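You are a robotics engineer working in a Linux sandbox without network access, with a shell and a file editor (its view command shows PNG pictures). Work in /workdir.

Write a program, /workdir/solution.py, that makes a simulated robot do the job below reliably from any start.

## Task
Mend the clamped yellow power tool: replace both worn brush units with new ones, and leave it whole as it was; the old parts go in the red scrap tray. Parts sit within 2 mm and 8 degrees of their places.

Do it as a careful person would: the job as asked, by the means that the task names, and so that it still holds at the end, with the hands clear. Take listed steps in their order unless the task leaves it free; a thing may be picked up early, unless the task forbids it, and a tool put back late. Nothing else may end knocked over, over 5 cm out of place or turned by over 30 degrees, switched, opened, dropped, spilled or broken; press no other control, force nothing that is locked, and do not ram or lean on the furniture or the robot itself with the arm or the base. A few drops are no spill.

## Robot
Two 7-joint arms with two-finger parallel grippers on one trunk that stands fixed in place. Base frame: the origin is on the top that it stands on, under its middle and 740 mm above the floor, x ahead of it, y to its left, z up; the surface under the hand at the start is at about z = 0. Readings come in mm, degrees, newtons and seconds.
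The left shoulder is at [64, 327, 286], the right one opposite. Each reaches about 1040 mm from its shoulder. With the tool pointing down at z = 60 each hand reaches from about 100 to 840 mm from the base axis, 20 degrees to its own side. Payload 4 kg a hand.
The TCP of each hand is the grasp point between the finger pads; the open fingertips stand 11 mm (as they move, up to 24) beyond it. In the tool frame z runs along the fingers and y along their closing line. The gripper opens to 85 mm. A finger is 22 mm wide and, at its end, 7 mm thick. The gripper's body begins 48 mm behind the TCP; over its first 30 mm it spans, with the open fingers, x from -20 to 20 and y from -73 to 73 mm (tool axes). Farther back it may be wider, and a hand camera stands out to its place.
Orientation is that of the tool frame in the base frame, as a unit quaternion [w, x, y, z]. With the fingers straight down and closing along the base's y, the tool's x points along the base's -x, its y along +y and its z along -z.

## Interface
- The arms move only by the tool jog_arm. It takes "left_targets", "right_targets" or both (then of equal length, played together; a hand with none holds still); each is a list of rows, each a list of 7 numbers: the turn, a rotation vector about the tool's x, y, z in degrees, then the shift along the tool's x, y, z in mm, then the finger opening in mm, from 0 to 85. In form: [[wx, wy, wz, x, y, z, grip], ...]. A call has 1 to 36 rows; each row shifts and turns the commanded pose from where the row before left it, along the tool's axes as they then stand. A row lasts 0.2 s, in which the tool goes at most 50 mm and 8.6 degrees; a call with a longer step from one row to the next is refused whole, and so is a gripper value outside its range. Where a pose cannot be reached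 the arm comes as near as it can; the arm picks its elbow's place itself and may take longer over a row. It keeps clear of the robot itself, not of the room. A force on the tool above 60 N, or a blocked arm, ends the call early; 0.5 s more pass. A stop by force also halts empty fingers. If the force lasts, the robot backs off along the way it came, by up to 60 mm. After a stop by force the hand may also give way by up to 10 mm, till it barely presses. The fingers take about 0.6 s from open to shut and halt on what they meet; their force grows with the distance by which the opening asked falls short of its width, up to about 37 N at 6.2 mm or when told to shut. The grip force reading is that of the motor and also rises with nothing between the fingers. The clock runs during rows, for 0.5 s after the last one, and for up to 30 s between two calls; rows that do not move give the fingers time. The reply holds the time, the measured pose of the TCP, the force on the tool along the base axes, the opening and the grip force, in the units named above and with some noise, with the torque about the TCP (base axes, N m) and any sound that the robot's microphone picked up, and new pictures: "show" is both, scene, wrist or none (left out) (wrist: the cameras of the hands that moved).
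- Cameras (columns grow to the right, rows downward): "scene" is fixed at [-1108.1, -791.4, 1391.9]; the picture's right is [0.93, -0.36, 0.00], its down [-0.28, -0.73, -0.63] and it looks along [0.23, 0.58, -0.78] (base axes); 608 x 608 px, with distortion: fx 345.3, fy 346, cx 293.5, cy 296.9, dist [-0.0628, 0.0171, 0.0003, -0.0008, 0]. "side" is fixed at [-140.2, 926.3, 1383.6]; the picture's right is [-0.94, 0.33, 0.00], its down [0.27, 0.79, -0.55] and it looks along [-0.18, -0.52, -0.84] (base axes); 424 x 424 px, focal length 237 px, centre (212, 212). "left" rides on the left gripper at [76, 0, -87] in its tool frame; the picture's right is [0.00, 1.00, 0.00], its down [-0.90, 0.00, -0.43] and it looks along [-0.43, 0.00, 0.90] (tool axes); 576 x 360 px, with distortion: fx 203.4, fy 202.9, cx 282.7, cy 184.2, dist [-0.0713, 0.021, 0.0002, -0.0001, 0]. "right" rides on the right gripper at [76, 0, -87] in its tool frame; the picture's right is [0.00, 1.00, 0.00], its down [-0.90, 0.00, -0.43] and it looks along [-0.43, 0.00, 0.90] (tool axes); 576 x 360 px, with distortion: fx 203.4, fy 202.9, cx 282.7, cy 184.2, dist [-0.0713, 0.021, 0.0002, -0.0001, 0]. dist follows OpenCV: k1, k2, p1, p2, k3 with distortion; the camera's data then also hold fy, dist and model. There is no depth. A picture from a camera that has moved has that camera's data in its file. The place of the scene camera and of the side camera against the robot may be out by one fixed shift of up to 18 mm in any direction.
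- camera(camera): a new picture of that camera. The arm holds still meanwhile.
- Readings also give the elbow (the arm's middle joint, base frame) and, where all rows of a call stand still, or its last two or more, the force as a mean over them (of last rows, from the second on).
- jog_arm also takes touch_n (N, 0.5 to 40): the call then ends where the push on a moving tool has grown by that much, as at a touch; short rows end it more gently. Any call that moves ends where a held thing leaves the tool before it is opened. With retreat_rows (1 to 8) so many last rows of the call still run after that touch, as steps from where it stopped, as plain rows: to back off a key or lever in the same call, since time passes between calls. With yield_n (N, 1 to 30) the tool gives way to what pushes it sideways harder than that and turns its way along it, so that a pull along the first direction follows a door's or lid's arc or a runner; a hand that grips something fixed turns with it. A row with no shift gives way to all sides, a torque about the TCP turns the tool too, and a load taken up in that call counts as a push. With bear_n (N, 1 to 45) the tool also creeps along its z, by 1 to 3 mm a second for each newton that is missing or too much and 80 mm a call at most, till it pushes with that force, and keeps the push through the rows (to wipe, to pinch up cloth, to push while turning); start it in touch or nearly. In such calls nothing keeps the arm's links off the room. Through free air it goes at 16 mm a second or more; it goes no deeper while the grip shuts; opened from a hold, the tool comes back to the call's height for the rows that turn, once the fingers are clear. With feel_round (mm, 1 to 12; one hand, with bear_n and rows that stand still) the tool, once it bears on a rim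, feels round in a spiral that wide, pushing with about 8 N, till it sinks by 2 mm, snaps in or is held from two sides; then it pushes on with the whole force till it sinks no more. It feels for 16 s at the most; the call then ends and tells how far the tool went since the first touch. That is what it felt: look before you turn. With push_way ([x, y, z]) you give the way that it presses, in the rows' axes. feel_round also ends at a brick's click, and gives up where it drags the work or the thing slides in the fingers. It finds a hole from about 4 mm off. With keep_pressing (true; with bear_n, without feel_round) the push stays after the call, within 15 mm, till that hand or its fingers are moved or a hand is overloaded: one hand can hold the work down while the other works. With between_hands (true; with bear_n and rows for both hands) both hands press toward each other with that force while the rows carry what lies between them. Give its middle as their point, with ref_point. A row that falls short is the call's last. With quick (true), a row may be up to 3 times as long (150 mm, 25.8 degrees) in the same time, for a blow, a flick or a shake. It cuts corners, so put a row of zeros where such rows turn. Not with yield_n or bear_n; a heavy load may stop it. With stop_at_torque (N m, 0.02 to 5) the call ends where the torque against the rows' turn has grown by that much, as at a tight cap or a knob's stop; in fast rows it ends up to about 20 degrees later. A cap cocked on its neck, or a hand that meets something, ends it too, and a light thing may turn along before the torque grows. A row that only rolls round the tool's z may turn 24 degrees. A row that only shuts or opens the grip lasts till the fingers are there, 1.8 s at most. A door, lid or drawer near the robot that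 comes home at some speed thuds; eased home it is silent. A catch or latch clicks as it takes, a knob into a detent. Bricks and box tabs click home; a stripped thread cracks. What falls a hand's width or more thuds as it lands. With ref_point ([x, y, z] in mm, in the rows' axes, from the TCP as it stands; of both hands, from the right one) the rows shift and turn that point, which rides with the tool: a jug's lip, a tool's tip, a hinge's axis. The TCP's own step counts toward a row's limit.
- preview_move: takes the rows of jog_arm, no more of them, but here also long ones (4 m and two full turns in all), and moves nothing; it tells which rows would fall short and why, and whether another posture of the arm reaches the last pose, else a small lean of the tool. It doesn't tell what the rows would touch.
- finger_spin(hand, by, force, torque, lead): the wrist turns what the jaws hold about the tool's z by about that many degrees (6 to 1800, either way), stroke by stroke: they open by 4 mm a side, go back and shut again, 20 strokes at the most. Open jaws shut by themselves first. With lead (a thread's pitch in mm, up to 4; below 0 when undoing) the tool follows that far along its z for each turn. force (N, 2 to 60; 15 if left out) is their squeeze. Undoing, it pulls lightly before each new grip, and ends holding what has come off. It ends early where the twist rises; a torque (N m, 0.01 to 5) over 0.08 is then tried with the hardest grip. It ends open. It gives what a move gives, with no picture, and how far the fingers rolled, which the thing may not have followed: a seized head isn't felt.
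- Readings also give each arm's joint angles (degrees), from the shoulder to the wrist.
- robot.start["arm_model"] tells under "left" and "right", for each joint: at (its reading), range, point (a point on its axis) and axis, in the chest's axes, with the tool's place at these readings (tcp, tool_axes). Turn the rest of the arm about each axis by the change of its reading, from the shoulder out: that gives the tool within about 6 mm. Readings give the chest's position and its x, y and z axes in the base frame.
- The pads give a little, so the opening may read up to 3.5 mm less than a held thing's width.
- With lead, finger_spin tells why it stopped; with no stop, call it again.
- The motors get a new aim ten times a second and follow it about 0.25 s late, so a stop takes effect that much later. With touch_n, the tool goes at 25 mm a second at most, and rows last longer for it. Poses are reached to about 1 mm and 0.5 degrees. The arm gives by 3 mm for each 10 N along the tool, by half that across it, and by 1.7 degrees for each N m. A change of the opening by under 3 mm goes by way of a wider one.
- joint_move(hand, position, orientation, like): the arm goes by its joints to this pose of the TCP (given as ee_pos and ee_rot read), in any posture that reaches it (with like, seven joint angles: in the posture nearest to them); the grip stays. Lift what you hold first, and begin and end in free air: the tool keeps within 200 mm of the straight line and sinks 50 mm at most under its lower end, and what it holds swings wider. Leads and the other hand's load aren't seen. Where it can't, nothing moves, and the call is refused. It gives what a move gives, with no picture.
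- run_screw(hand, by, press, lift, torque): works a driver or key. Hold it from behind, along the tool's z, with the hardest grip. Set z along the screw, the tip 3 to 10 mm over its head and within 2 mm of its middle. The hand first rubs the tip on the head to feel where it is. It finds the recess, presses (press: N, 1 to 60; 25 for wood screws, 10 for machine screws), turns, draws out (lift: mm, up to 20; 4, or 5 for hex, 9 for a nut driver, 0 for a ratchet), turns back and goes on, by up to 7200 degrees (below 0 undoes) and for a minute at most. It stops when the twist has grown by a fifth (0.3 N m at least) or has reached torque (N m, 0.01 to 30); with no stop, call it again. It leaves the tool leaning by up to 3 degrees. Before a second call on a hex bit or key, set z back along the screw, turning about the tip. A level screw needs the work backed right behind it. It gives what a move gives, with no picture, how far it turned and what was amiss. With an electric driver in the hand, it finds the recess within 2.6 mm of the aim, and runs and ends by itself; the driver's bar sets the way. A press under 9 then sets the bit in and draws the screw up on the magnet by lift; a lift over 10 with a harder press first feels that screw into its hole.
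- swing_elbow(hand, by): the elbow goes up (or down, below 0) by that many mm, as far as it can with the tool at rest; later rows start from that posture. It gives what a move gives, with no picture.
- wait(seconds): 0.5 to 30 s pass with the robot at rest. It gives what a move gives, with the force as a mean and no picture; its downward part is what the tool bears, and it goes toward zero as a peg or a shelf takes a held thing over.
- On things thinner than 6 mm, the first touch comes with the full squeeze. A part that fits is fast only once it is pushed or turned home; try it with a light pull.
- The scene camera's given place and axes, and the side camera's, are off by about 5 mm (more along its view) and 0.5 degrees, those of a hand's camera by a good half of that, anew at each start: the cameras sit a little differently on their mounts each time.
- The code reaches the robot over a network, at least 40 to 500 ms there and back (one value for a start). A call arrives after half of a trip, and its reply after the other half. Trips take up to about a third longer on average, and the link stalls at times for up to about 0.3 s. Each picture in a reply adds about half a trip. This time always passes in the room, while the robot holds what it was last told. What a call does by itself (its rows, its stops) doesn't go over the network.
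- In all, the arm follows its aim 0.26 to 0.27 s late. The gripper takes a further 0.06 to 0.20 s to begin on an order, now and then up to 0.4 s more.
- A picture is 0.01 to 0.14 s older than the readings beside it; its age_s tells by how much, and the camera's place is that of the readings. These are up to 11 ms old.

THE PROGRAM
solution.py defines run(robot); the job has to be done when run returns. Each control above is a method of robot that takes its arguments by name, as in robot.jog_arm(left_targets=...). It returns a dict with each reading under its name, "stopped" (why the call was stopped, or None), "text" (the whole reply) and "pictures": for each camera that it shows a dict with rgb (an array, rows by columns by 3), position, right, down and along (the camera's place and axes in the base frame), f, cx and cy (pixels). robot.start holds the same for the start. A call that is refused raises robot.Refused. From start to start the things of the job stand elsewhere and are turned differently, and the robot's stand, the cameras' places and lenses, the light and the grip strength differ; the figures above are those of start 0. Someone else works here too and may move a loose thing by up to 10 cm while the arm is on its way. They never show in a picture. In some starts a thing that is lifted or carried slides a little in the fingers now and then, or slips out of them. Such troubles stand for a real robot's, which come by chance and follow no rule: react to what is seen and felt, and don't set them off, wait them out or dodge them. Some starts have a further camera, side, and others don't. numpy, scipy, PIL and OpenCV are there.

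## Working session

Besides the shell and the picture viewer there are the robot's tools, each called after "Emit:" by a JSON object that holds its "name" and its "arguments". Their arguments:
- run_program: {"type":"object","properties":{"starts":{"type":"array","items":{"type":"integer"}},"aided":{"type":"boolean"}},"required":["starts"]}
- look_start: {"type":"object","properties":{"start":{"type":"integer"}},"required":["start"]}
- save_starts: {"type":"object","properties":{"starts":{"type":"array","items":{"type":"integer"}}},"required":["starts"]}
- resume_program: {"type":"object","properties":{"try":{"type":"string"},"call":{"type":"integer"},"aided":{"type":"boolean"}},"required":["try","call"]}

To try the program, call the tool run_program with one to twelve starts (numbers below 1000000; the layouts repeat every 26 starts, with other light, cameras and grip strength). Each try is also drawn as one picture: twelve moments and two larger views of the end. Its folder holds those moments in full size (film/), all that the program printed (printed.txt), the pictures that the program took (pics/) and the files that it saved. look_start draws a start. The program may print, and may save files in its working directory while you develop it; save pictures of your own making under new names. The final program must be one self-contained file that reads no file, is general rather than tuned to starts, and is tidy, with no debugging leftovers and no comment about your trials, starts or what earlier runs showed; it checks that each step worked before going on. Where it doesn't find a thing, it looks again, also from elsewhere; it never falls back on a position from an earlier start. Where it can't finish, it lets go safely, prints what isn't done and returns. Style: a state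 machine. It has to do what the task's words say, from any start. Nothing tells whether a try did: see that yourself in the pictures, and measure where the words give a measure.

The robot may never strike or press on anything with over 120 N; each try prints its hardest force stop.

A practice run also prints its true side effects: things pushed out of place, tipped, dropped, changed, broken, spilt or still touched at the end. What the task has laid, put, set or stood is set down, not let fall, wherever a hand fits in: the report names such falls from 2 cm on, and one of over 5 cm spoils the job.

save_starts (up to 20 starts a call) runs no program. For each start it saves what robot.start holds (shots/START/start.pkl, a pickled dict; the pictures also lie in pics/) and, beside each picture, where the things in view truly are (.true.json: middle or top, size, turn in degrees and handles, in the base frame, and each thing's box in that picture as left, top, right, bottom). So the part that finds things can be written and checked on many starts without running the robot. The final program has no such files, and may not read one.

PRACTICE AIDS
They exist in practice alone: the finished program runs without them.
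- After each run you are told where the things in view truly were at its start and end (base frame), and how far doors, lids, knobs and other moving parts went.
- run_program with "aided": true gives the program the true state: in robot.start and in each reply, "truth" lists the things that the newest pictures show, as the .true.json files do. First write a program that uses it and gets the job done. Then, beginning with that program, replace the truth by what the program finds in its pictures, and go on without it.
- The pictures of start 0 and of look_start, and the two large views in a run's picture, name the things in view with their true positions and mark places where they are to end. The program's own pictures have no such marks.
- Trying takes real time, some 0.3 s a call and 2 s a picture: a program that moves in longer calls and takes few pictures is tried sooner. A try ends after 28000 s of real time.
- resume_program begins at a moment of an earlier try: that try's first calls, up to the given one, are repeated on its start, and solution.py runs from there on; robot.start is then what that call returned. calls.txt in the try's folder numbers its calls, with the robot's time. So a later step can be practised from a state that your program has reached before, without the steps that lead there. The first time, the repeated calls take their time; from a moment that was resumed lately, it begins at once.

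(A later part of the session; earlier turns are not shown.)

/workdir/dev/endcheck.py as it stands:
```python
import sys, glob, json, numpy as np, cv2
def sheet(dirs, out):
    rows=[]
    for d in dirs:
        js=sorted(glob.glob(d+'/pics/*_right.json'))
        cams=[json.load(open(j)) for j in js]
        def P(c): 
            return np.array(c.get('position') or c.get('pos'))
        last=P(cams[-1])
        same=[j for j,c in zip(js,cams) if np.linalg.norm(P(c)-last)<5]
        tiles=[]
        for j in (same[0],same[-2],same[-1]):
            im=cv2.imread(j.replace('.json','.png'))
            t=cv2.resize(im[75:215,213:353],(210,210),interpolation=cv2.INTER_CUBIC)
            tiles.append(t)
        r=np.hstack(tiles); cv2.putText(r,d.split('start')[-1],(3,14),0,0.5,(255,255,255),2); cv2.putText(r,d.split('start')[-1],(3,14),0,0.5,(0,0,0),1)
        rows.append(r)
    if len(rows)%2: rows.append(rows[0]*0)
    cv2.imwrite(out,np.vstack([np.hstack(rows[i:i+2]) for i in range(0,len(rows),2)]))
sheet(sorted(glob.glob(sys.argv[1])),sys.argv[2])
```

View /workdir/tmp/end033.png

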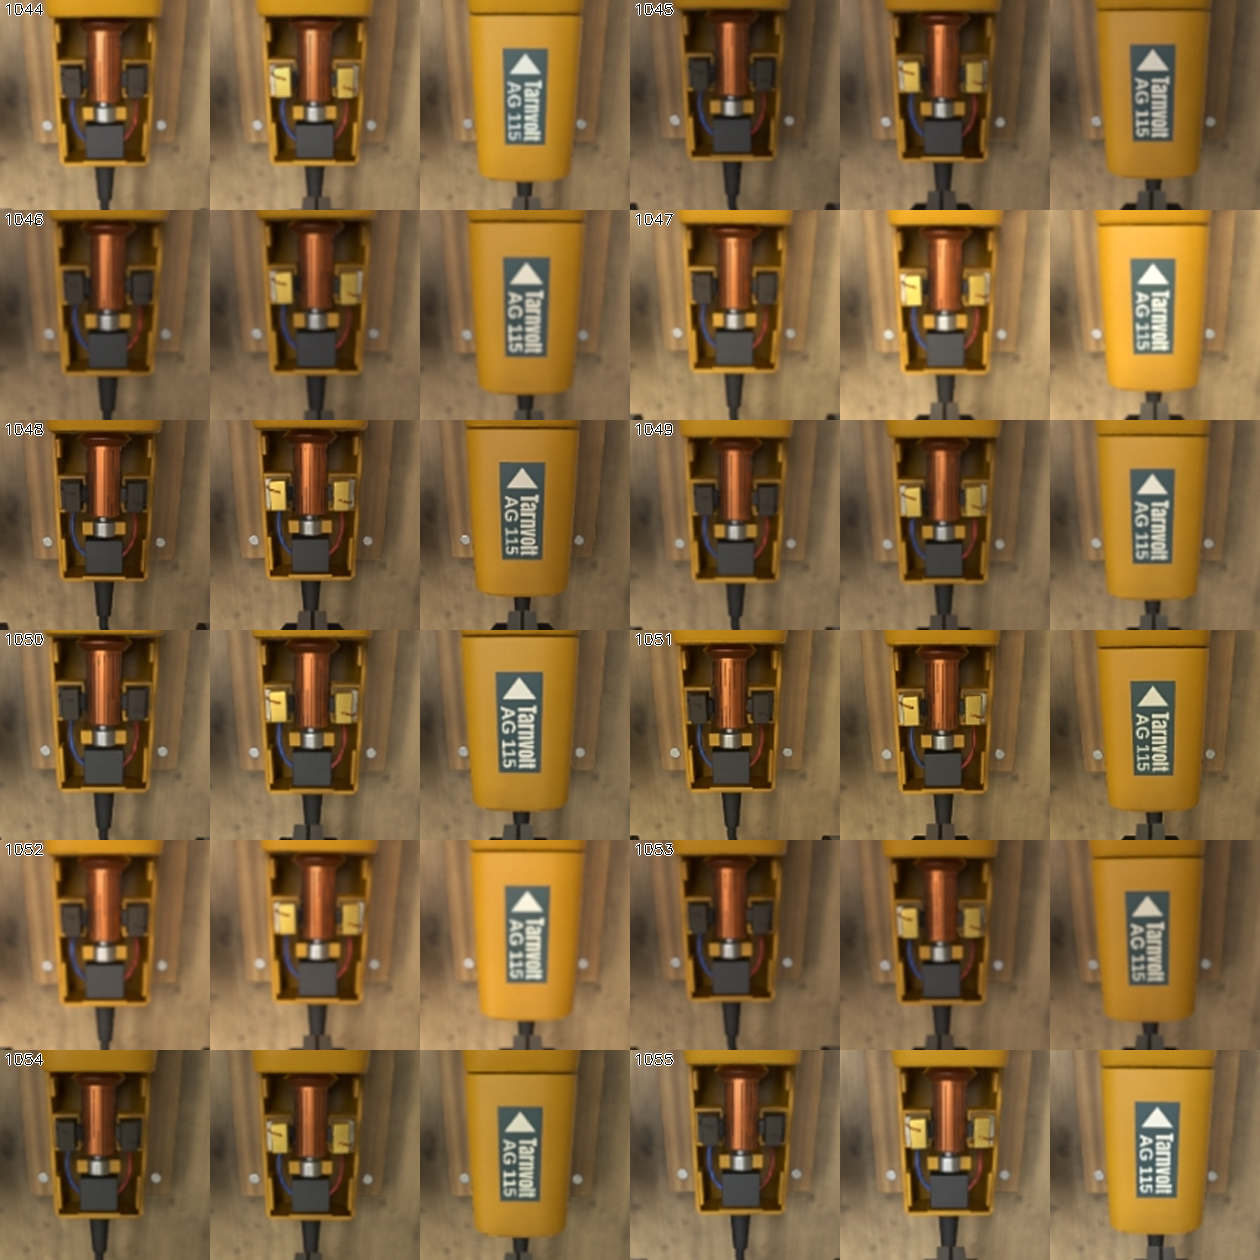

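Emit:
{"name": "run_program", "arguments": {"starts": [2096,2097,2098,2099,2100,2101,2102,2103,2104,2105,2106,2107], "aided": false}}

```text
start 2096: the program ran to its end; ended at 428 s after 221 calls; force stops 0; side effects: none; picture: runs/034_start2096/film.png
truly, at the start (base frame, mm): tail cover middle [151.0, 5.0, 68.0], turned -90.0 degrees; scrap tray top [31.0, -210.0, 4.0], turned -93.0 degrees; grinder leaflet middle [492.0, 189.0, 133.0], turned -92.0 degrees; loose mains plug middle [427.0, -160.0, 12.0], turned -90.0 degrees; black mains lead middle [377.0, -194.0, 8.0]
truly, at the end (base frame, mm): tail cover middle [151.0, 5.0, 68.0], turned -90.0 degrees; worn brush unit middle [52.0, -216.0, 17.0], turned -92.0 degrees; worn brush unit middle [20.0, -218.0, 17.0], turned 80.0 degrees; scrap tray top [31.0, -210.0, 4.0], turned -93.0 degrees; grinder leaflet middle [492.0, 189.0, 133.0], turned -92.0 degrees; black mains lead middle [377.0, -194.0, 8.0]; spares tray middle [17.0, 166.0, 4.0], turned -97.0 degrees; loose mains plug middle [427.0, -160.0, 12.0], turned -90.0 degrees; red scrap tray middle [31.0, -210.0, 11.0], turned -93.0 degrees
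Done: both brush units are new, the worn ones are in the scrap tray and the cover is shut.

start 2097: the program ran to its end; ended at 452 s after 224 calls; force stops 0; side effects: none; picture: runs/034_start2097/film.png
truly, at the start (base frame, mm): tail cover middle [151.0, 5.0, 68.0], turned -90.0 degrees; scrap tray top [31.0, -210.0, 4.0], turned -93.0 degrees; grinder leaflet middle [368.0, 242.0, 133.0], turned -90.0 degrees; stator middle [208.0, 645.0, 33.0], turned -90.0 degrees; loose mains plug middle [427.0, -160.0, 12.0], turned -90.0 degrees; black mains lead middle [377.0, -194.0, 8.0]; motor leaflet middle [435.0, 830.0, 133.0], turned -90.0 degrees; fan cowl middle [96.0, 525.0, 21.0], turned -90.0 degrees
truly, at the end (base frame, mm): tail cover middle [151.0, 5.0, 68.0], turned -90.0 degrees; worn brush unit middle [54.0, -216.0, 17.0], turned -92.0 degrees; worn brush unit middle [24.0, -218.0, 17.0], turned 88.0 degrees; scrap tray top [31.0, -210.0, 4.0], turned -93.0 degrees; grinder leaflet middle [368.0, 242.0, 133.0], turned -90.0 degrees; stator middle [208.0, 645.0, 33.0], turned -90.0 degrees; black mains lead middle [377.0, -194.0, 8.0]; loose mains plug middle [427.0, -160.0, 12.0], turned -90.0 degrees; spares tray middle [26.0, 178.0, 4.0], turned -93.0 degrees; motor leaflet middle [435.0, 830.0, 133.0], turned -90.0 degrees; fan cowl middle [96.0, 525.0, 21.0], turned -90.0 degrees; red scrap tray middle [31.0, -210.0, 11.0], turned -93.0 degrees
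Done: both brush units are new, the worn ones are in the scrap tray and the cover is shut.

start 2098: the program ran to its end; ended at 427 s after 223 calls; force stops 0; side effects: none; picture: runs/034_start2098/film.png
truly, at the start (base frame, mm): tail cover middle [151.0, 5.0, 68.0], turned -90.0 degrees; scrap tray top [31.0, -210.0, 4.0], turned -93.0 degrees; grinder leaflet middle [436.0, 204.0, 133.0], turned -83.0 degrees; loose mains plug middle [427.0, -160.0, 12.0], turned -90.0 degrees; black mains lead middle [377.0, -194.0, 8.0]; stator middle [208.0, 645.0, 33.0], turned -90.0 degrees
truly, at the end (base frame, mm): tail cover middle [151.0, 5.0, 68.0], turned -90.0 degrees; worn brush unit middle [56.0, -217.0, 17.0], turned -93.0 degrees; worn brush unit middle [17.0, -217.0, 17.0], turned 88.0 degrees; scrap tray top [31.0, -210.0, 4.0], turned -93.0 degrees; grinder leaflet middle [436.0, 204.0, 133.0], turned -83.0 degrees; black mains lead middle [377.0, -194.0, 8.0]; loose mains plug middle [427.0, -160.0, 12.0], turned -90.0 degrees; spares tray middle [12.0, 173.0, 4.0], turned -103.0 degrees; stator middle [208.0, 645.0, 33.0], turned -90.0 degrees; red scrap tray middle [31.0, -210.0, 11.0], turned -93.0 degrees
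Done: both brush units are new, the worn ones are in the scrap tray and the cover is shut.

start 2099: the program ran to its end; ended at 441 s after 245 calls; force stops 0; side effects: none; picture: runs/034_start2099/film.png
truly, at the start (base frame, mm): tail cover middle [151.0, 5.0, 68.0], turned -90.0 degrees; scrap tray top [31.0, -210.0, 4.0], turned -93.0 degrees; grinder leaflet middle [359.0, 122.0, 133.0], turned -91.0 degrees; loose mains plug middle [427.0, -160.0, 12.0], turned -90.0 degrees; motor leaflet middle [435.0, 830.0, 133.0], turned -90.0 degrees; black mains lead middle [377.0, -194.0, 8.0]; stator middle [208.0, 645.0, 33.0], turned -90.0 degrees
truly, at the end (base frame, mm): tail cover middle [151.0, 5.0, 68.0], turned -90.0 degrees; worn brush unit middle [52.0, -219.0, 17.0], turned -94.0 degrees; worn brush unit middle [20.0, -217.0, 17.0], turned 83.0 degrees; scrap tray top [31.0, -210.0, 4.0], turned -93.0 degrees; grinder leaflet middle [359.0, 122.0, 133.0], turned -91.0 degrees; motor leaflet middle [435.0, 830.0, 133.0], turned -90.0 degrees; black mains lead middle [377.0, -194.0, 8.0]; loose mains plug middle [427.0, -160.0, 12.0], turned -90.0 degrees; stator middle [208.0, 645.0, 33.0], turned -90.0 degrees; spares tray middle [15.0, 190.0, 4.0], turned -63.0 degrees; red scrap tray middle [31.0, -210.0, 11.0], turned -93.0 degrees
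fetch_cover: the tail cover is not where it was seen
Done: both brush units are new, the worn ones are in the scrap tray and the cover is shut.

start 2100: the program ran to its end; ended at 441 s after 222 calls; force stops 0; side effects: none; picture: runs/034_start2100/film.png
truly, at the start (base frame, mm): tail cover middle [151.0, 5.0, 68.0], turned -90.0 degrees; scrap tray top [31.0, -210.0, 4.0], turned -93.0 degrees; grinder leaflet middle [354.0, 187.0, 133.0], turned -77.0 degrees; loose mains plug middle [427.0, -160.0, 12.0], turned -90.0 degrees; black mains lead middle [377.0, -194.0, 8.0]; stator middle [208.0, 645.0, 33.0], turned -90.0 degrees; motor leaflet middle [435.0, 830.0, 133.0], turned -90.0 degrees
truly, at the end (base frame, mm): tail cover middle [151.0, 5.0, 68.0], turned -90.0 degrees; worn brush unit middle [53.0, -216.0, 17.0], turned -93.0 degrees; worn brush unit middle [22.0, -216.0, 17.0], turned 91.0 degrees; scrap tray top [31.0, -210.0, 4.0], turned -93.0 degrees; grinder leaflet middle [354.0, 187.0, 133.0], turned -77.0 degrees; black mains lead middle [377.0, -194.0, 8.0]; loose mains plug middle [427.0, -160.0, 12.0], turned -90.0 degrees; stator middle [208.0, 645.0, 33.0], turned -90.0 degrees; spares tray middle [-1.0, 162.0, 4.0], turned -83.0 degrees; red scrap tray middle [31.0, -210.0, 11.0], turned -93.0 degrees; motor leaflet middle [435.0, 830.0, 133.0], turned -90.0 degrees
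Done: both brush units are new, the worn ones are in the scrap tray and the cover is shut.

start 2101: the program ran to its end; ended at 426 s after 223 calls; force stops 0; side effects: none; picture: runs/034_start2101/film.png
truly, at the start (base frame, mm): tail cover middle [151.0, 5.0, 68.0], turned -90.0 degrees; scrap tray top [31.0, -210.0, 4.0], turned -93.0 degrees; grinder leaflet middle [447.0, 124.0, 133.0], turned -90.0 degrees; loose mains plug middle [428.0, -160.0, 12.0], turned -90.0 degrees; black mains lead middle [377.0, -194.0, 8.0]
truly, at the end (base frame, mm): tail cover middle [151.0, 5.0, 68.0], turned -90.0 degrees; worn brush unit middle [54.0, -217.0, 17.0], turned -93.0 degrees; worn brush unit middle [21.0, -215.0, 17.0], turned 79.0 degrees; scrap tray top [31.0, -210.0, 4.0], turned -93.0 degrees; grinder leaflet middle [447.0, 124.0, 133.0], turned -90.0 degrees; black mains lead middle [377.0, -194.0, 8.0]; loose mains plug middle [428.0, -160.0, 12.0], turned -90.0 degrees; spares tray middle [13.0, 209.0, 4.0], turned -104.0 degrees; red scrap tray middle [31.0, -210.0, 11.0], turned -93.0 degrees
Done: both brush units are new, the worn ones are in the scrap tray and the cover is shut.

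start 2102: the program ran to its end; ended at 430 s after 226 calls; force stops 0; side effects: none; picture: runs/034_start2102/film.png
truly, at the start (base frame, mm): tail cover middle [151.0, 5.0, 68.0], turned -90.0 degrees; scrap tray top [31.0, -210.0, 4.0], turned -93.0 degrees; grinder leaflet middle [426.0, 178.0, 133.0], turned -97.0 degrees; loose mains plug middle [427.0, -160.0, 12.0], turned -90.0 degrees; black mains lead middle [377.0, -194.0, 8.0]; stator middle [208.0, 645.0, 33.0], turned -90.0 degrees
truly, at the end (base frame, mm): tail cover middle [151.0, 5.0, 68.0], turned -90.0 degrees; worn brush unit middle [54.0, -217.0, 17.0], turned -86.0 degrees; worn brush unit middle [30.0, -217.0, 11.0], turned 84.0 degrees; scrap tray top [31.0, -210.0, 4.0], turned -93.0 degrees; grinder leaflet middle [426.0, 178.0, 133.0], turned -97.0 degrees; black mains lead middle [377.0, -194.0, 8.0]; loose mains plug middle [427.0, -160.0, 12.0], turned -90.0 degrees; spares tray middle [-1.0, 176.0, 4.0], turned -88.0 degrees; stator middle [208.0, 645.0, 33.0], turned -90.0 degrees; red scrap tray middle [31.0, -210.0, 11.0], turned -93.0 degrees
Done: both brush units are new, the worn ones are in the scrap tray and the cover is shut.

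start 2103: the program ran to its end; ended at 397 s after 223 calls; force stops 0; side effects: none; picture: runs/034_start2103/film.png
truly, at the start (base frame, mm): tail cover middle [151.0, 5.0, 68.0], turned -90.0 degrees; scrap tray top [31.0, -210.0, 4.0], turned -93.0 degrees; grinder leaflet middle [387.0, 235.0, 133.0], turned -76.0 degrees; loose mains plug middle [427.0, -160.0, 12.0], turned -90.0 degrees; black mains lead middle [377.0, -194.0, 8.0]
truly, at the end (base frame, mm): tail cover middle [151.0, 5.0, 68.0], turned -90.0 degrees; worn brush unit middle [55.0, -217.0, 17.0], turned -93.0 degrees; worn brush unit middle [20.0, -217.0, 17.0], turned 89.0 degrees; scrap tray top [31.0, -210.0, 4.0], turned -93.0 degrees; grinder leaflet middle [387.0, 235.0, 133.0], turned -76.0 degrees; black mains lead middle [377.0, -194.0, 8.0]; loose mains plug middle [427.0, -160.0, 12.0], turned -90.0 degrees; spares tray middle [13.0, 166.0, 4.0], turned -74.0 degrees; red scrap tray middle [31.0, -210.0, 11.0], turned -93.0 degrees
Done: both brush units are new, the worn ones are in the scrap tray and the cover is shut.

start 2104: the program ran to its end; ended at 394 s after 222 calls; force stops 0; side effects: none; picture: runs/034_start2104/film.png
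truly, at the start (base frame, mm): tail cover middle [151.0, 5.0, 68.0], turned -90.0 degrees; scrap tray top [31.0, -210.0, 4.0], turned -93.0 degrees; grinder leaflet middle [400.0, 255.0, 133.0], turned -94.0 degrees; loose mains plug middle [427.0, -160.0, 12.0], turned -90.0 degrees; black mains lead middle [377.0, -194.0, 8.0]
truly, at the end (base frame, mm): tail cover middle [151.0, 5.0, 68.0], turned -90.0 degrees; worn brush unit middle [54.0, -214.0, 17.0], turned -93.0 degrees; worn brush unit middle [23.0, -215.0, 17.0], turned 91.0 degrees; scrap tray top [31.0, -210.0, 4.0], turned -93.0 degrees; grinder leaflet middle [400.0, 255.0, 133.0], turned -94.0 degrees; black mains lead middle [377.0, -194.0, 8.0]; loose mains plug middle [427.0, -160.0, 12.0], turned -90.0 degrees; spares tray middle [8.0, 163.0, 4.0], turned -115.0 degrees; red scrap tray middle [31.0, -210.0, 11.0], turned -93.0 degrees
Done: both brush units are new, the worn ones are in the scrap tray and the cover is shut.

start 2105: the program ran to its end; ended at 450 s after 226 calls; force stops 0; side effects: none; picture: runs/034_start2105/film.png
truly, at the start (base frame, mm): tail cover middle [151.0, 5.0, 68.0], turned -90.0 degrees; scrap tray top [31.0, -210.0, 4.0], turned -93.0 degrees; grinder leaflet middle [428.0, 117.0, 133.0], turned -104.0 degrees; loose mains plug middle [427.0, -160.0, 12.0], turned -90.0 degrees; black mains lead middle [377.0, -194.0, 8.0]
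truly, at the end (base frame, mm): tail cover middle [151.0, 5.0, 68.0], turned -90.0 degrees; worn brush unit middle [50.0, -219.0, 17.0], turned -92.0 degrees; worn brush unit middle [20.0, -218.0, 17.0], turned 91.0 degrees; scrap tray top [31.0, -210.0, 4.0], turned -93.0 degrees; grinder leaflet middle [428.0, 117.0, 133.0], turned -104.0 degrees; spares tray middle [8.0, 127.0, 4.0], turned -64.0 degrees; black mains lead middle [377.0, -194.0, 8.0]; loose mains plug middle [427.0, -160.0, 12.0], turned -90.0 degrees; red scrap tray middle [31.0, -210.0, 11.0], turned -93.0 degrees
Done: both brush units are new, the worn ones are in the scrap tray and the cover is shut.

start 2106: the program ran to its end; ended at 388 s after 225 calls; force stops 0; side effects: none; picture: runs/034_start2106/film.png
truly, at the start (base frame, mm): tail cover middle [151.0, 5.0, 68.0], turned -90.0 degrees; scrap tray top [31.0, -210.0, 4.0], turned -93.0 degrees; grinder leaflet middle [421.0, 223.0, 133.0], turned -103.0 degrees; loose mains plug middle [427.0, -160.0, 12.0], turned -90.0 degrees; black mains lead middle [377.0, -194.0, 8.0]
truly, at the end (base frame, mm): tail cover middle [151.0, 5.0, 68.0], turned -90.0 degrees; worn brush unit middle [53.0, -217.0, 17.0], turned -93.0 degrees; worn brush unit middle [22.0, -217.0, 17.0], turned 90.0 degrees; scrap tray top [31.0, -210.0, 4.0], turned -93.0 degrees; grinder leaflet middle [421.0, 223.0, 133.0], turned -103.0 degrees; spares tray middle [29.0, 146.0, 4.0], turned -76.0 degrees; black mains lead middle [377.0, -194.0, 8.0]; loose mains plug middle [427.0, -160.0, 12.0], turned -90.0 degrees; red scrap tray middle [31.0, -210.0, 11.0], turned -93.0 degrees
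Done: both brush units are new, the worn ones are in the scrap tray and the cover is shut.

start 2107: the program ran to its end; ended at 452 s after 223 calls; force stops 0; side effects: none; picture: runs/034_start2107/film.png
truly, at the start (base frame, mm): tail cover middle [151.0, 5.0, 68.0], turned -90.0 degrees; scrap tray top [31.0, -210.0, 4.0], turned -93.0 degrees; grinder leaflet middle [439.0, 181.0, 133.0], turned -102.0 degrees; loose mains plug middle [427.0, -160.0, 12.0], turned -90.0 degrees; black mains lead middle [377.0, -194.0, 8.0]
truly, at the end (base frame, mm): tail cover middle [151.0, 5.0, 68.0], turned -90.0 degrees; worn brush unit middle [57.0, -218.0, 17.0], turned -93.0 degrees; worn brush unit middle [25.0, -218.0, 17.0], turned 88.0 degrees; scrap tray top [31.0, -210.0, 4.0], turned -93.0 degrees; grinder leaflet middle [439.0, 181.0, 133.0], turned -102.0 degrees; black mains lead middle [377.0, -194.0, 8.0]; loose mains plug middle [427.0, -160.0, 12.0], turned -90.0 degrees; spares tray middle [22.0, 187.0, 4.0], turned -74.0 degrees; red scrap tray middle [31.0, -210.0, 11.0], turned -93.0 degrees
Done: both brush units are new, the worn ones are in the scrap tray and the cover is shut.
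```

```bash
cd /workdir; python3 - <<'EOF'
import cv2, numpy as np
d='runs/033_start1044/pics/'
t=[]
for n in (137,143,146,155,173,178,180,189,206):
    im=cv2.imread(d+'%03d_right.png'%n); im=cv2.resize(im[60:300,163:403],(420,420),interpolation=cv2.INTER_CUBIC); cv2.putText(im,str(n),(5,20),0,0.7,(255,255,255),2); t.append(im)
cv2.imwrite('tmp/s1044.png',np.vstack([np.hstack(t[i:i+3]) for i in (0,3,6)]))
EOF
```

```text
(no output)
```

View /workdir/tmp/s1044.png

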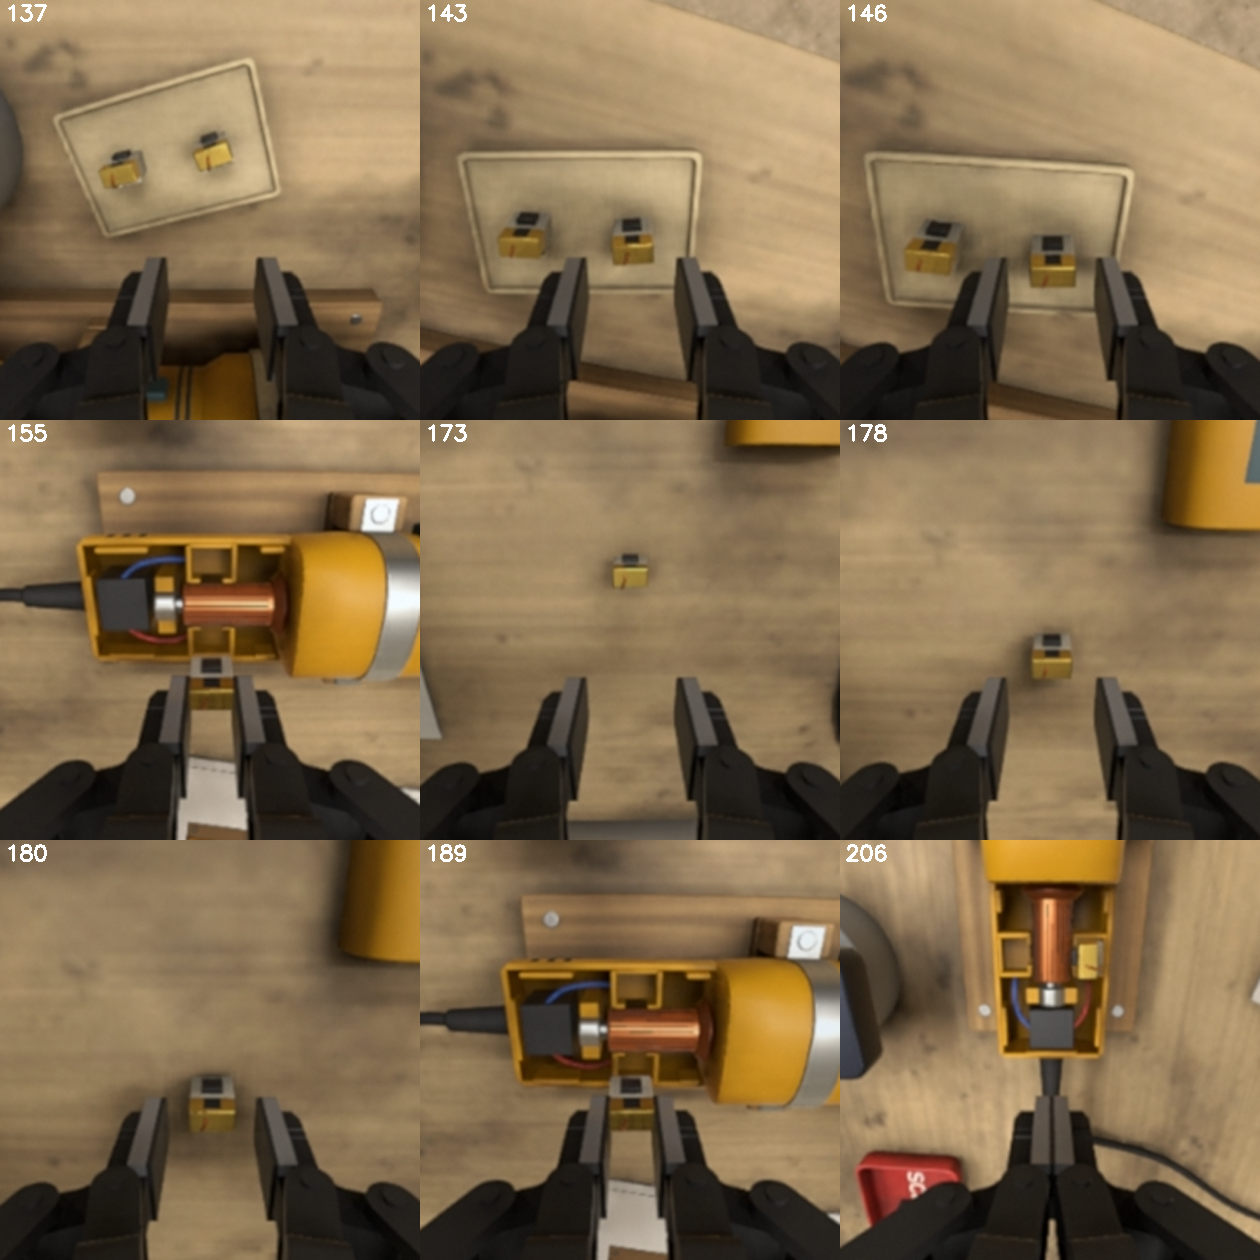

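```bash
cd /workdir; python3 dev/endcheck.py 'runs/034_start*' tmp/end034.png; ls runs/034_start2102/pics | grep right.png | tr '\n' ' '; echo; ls runs/034_start2099/pics | grep right.png | tr '\n' ' '
cat > dev/sheet.py <<'EOF'
import sys, glob, cv2, numpy as np
d,lo,hi,out=sys.argv[1],int(sys.argv[2]),int(sys.argv[3]),sys.argv[4]
t=[]
for f in sorted(glob.glob(d+'/pics/*_right.png')):
    n=int(f.split('/')[-1].split('_')[0])
    if lo<=n<=hi:
        im=cv2.resize(cv2.imread(f),(480,300),interpolation=cv2.INTER_AREA); cv2.putText(im,str(n),(5,20),0,0.7,(255,255,255),2); t.append(im)
while len(t)%3: t.append(t[0]*0)
cv2.imwrite(out,np.vstack([np.hstack(t[i:i+3]) for i in range(0,len(t),3)]))
EOF
python3 dev/sheet.py runs/034_start2102 75 135 tmp/s2102.png; python3 dev/sheet.py runs/034_start2099 215 300 tmp/s2099.png
```

```text
000_right.png 005_right.png 008_right.png 014_right.png 018_right.png 024_right.png 028_right.png 033_right.png 039_right.png 042_right.png 052_right.png 069_right.png 085_right.png 097_right.png 102_right.png 117_right.png 129_right.png 133_right.png 139_right.png 145_right.png 148_right.png 157_right.png 177_right.png 182_right.png 187_right.png 191_right.png 202_right.png 218_right.png 223_right.png 230_right.png 234_right.png 242_right.png 260_right.png 
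000_right.png 004_right.png 008_right.png 013_right.png 017_right.png 022_right.png 027_right.png 032_right.png 037_right.png 040_right.png 050_right.png 067_right.png 083_right.png 095_right.png 100_right.png 115_right.png 127_right.png 131_right.png 138_right.png 142_right.png 146_right.png 155_right.png 173_right.png 178_right.png 184_right.png 187_right.png 198_right.png 216_right.png 220_right.png 228_right.png 234_right.png 237_right.png 241_right.png 250_right.png 252_right.png 261_right.png 278_right.png 
```

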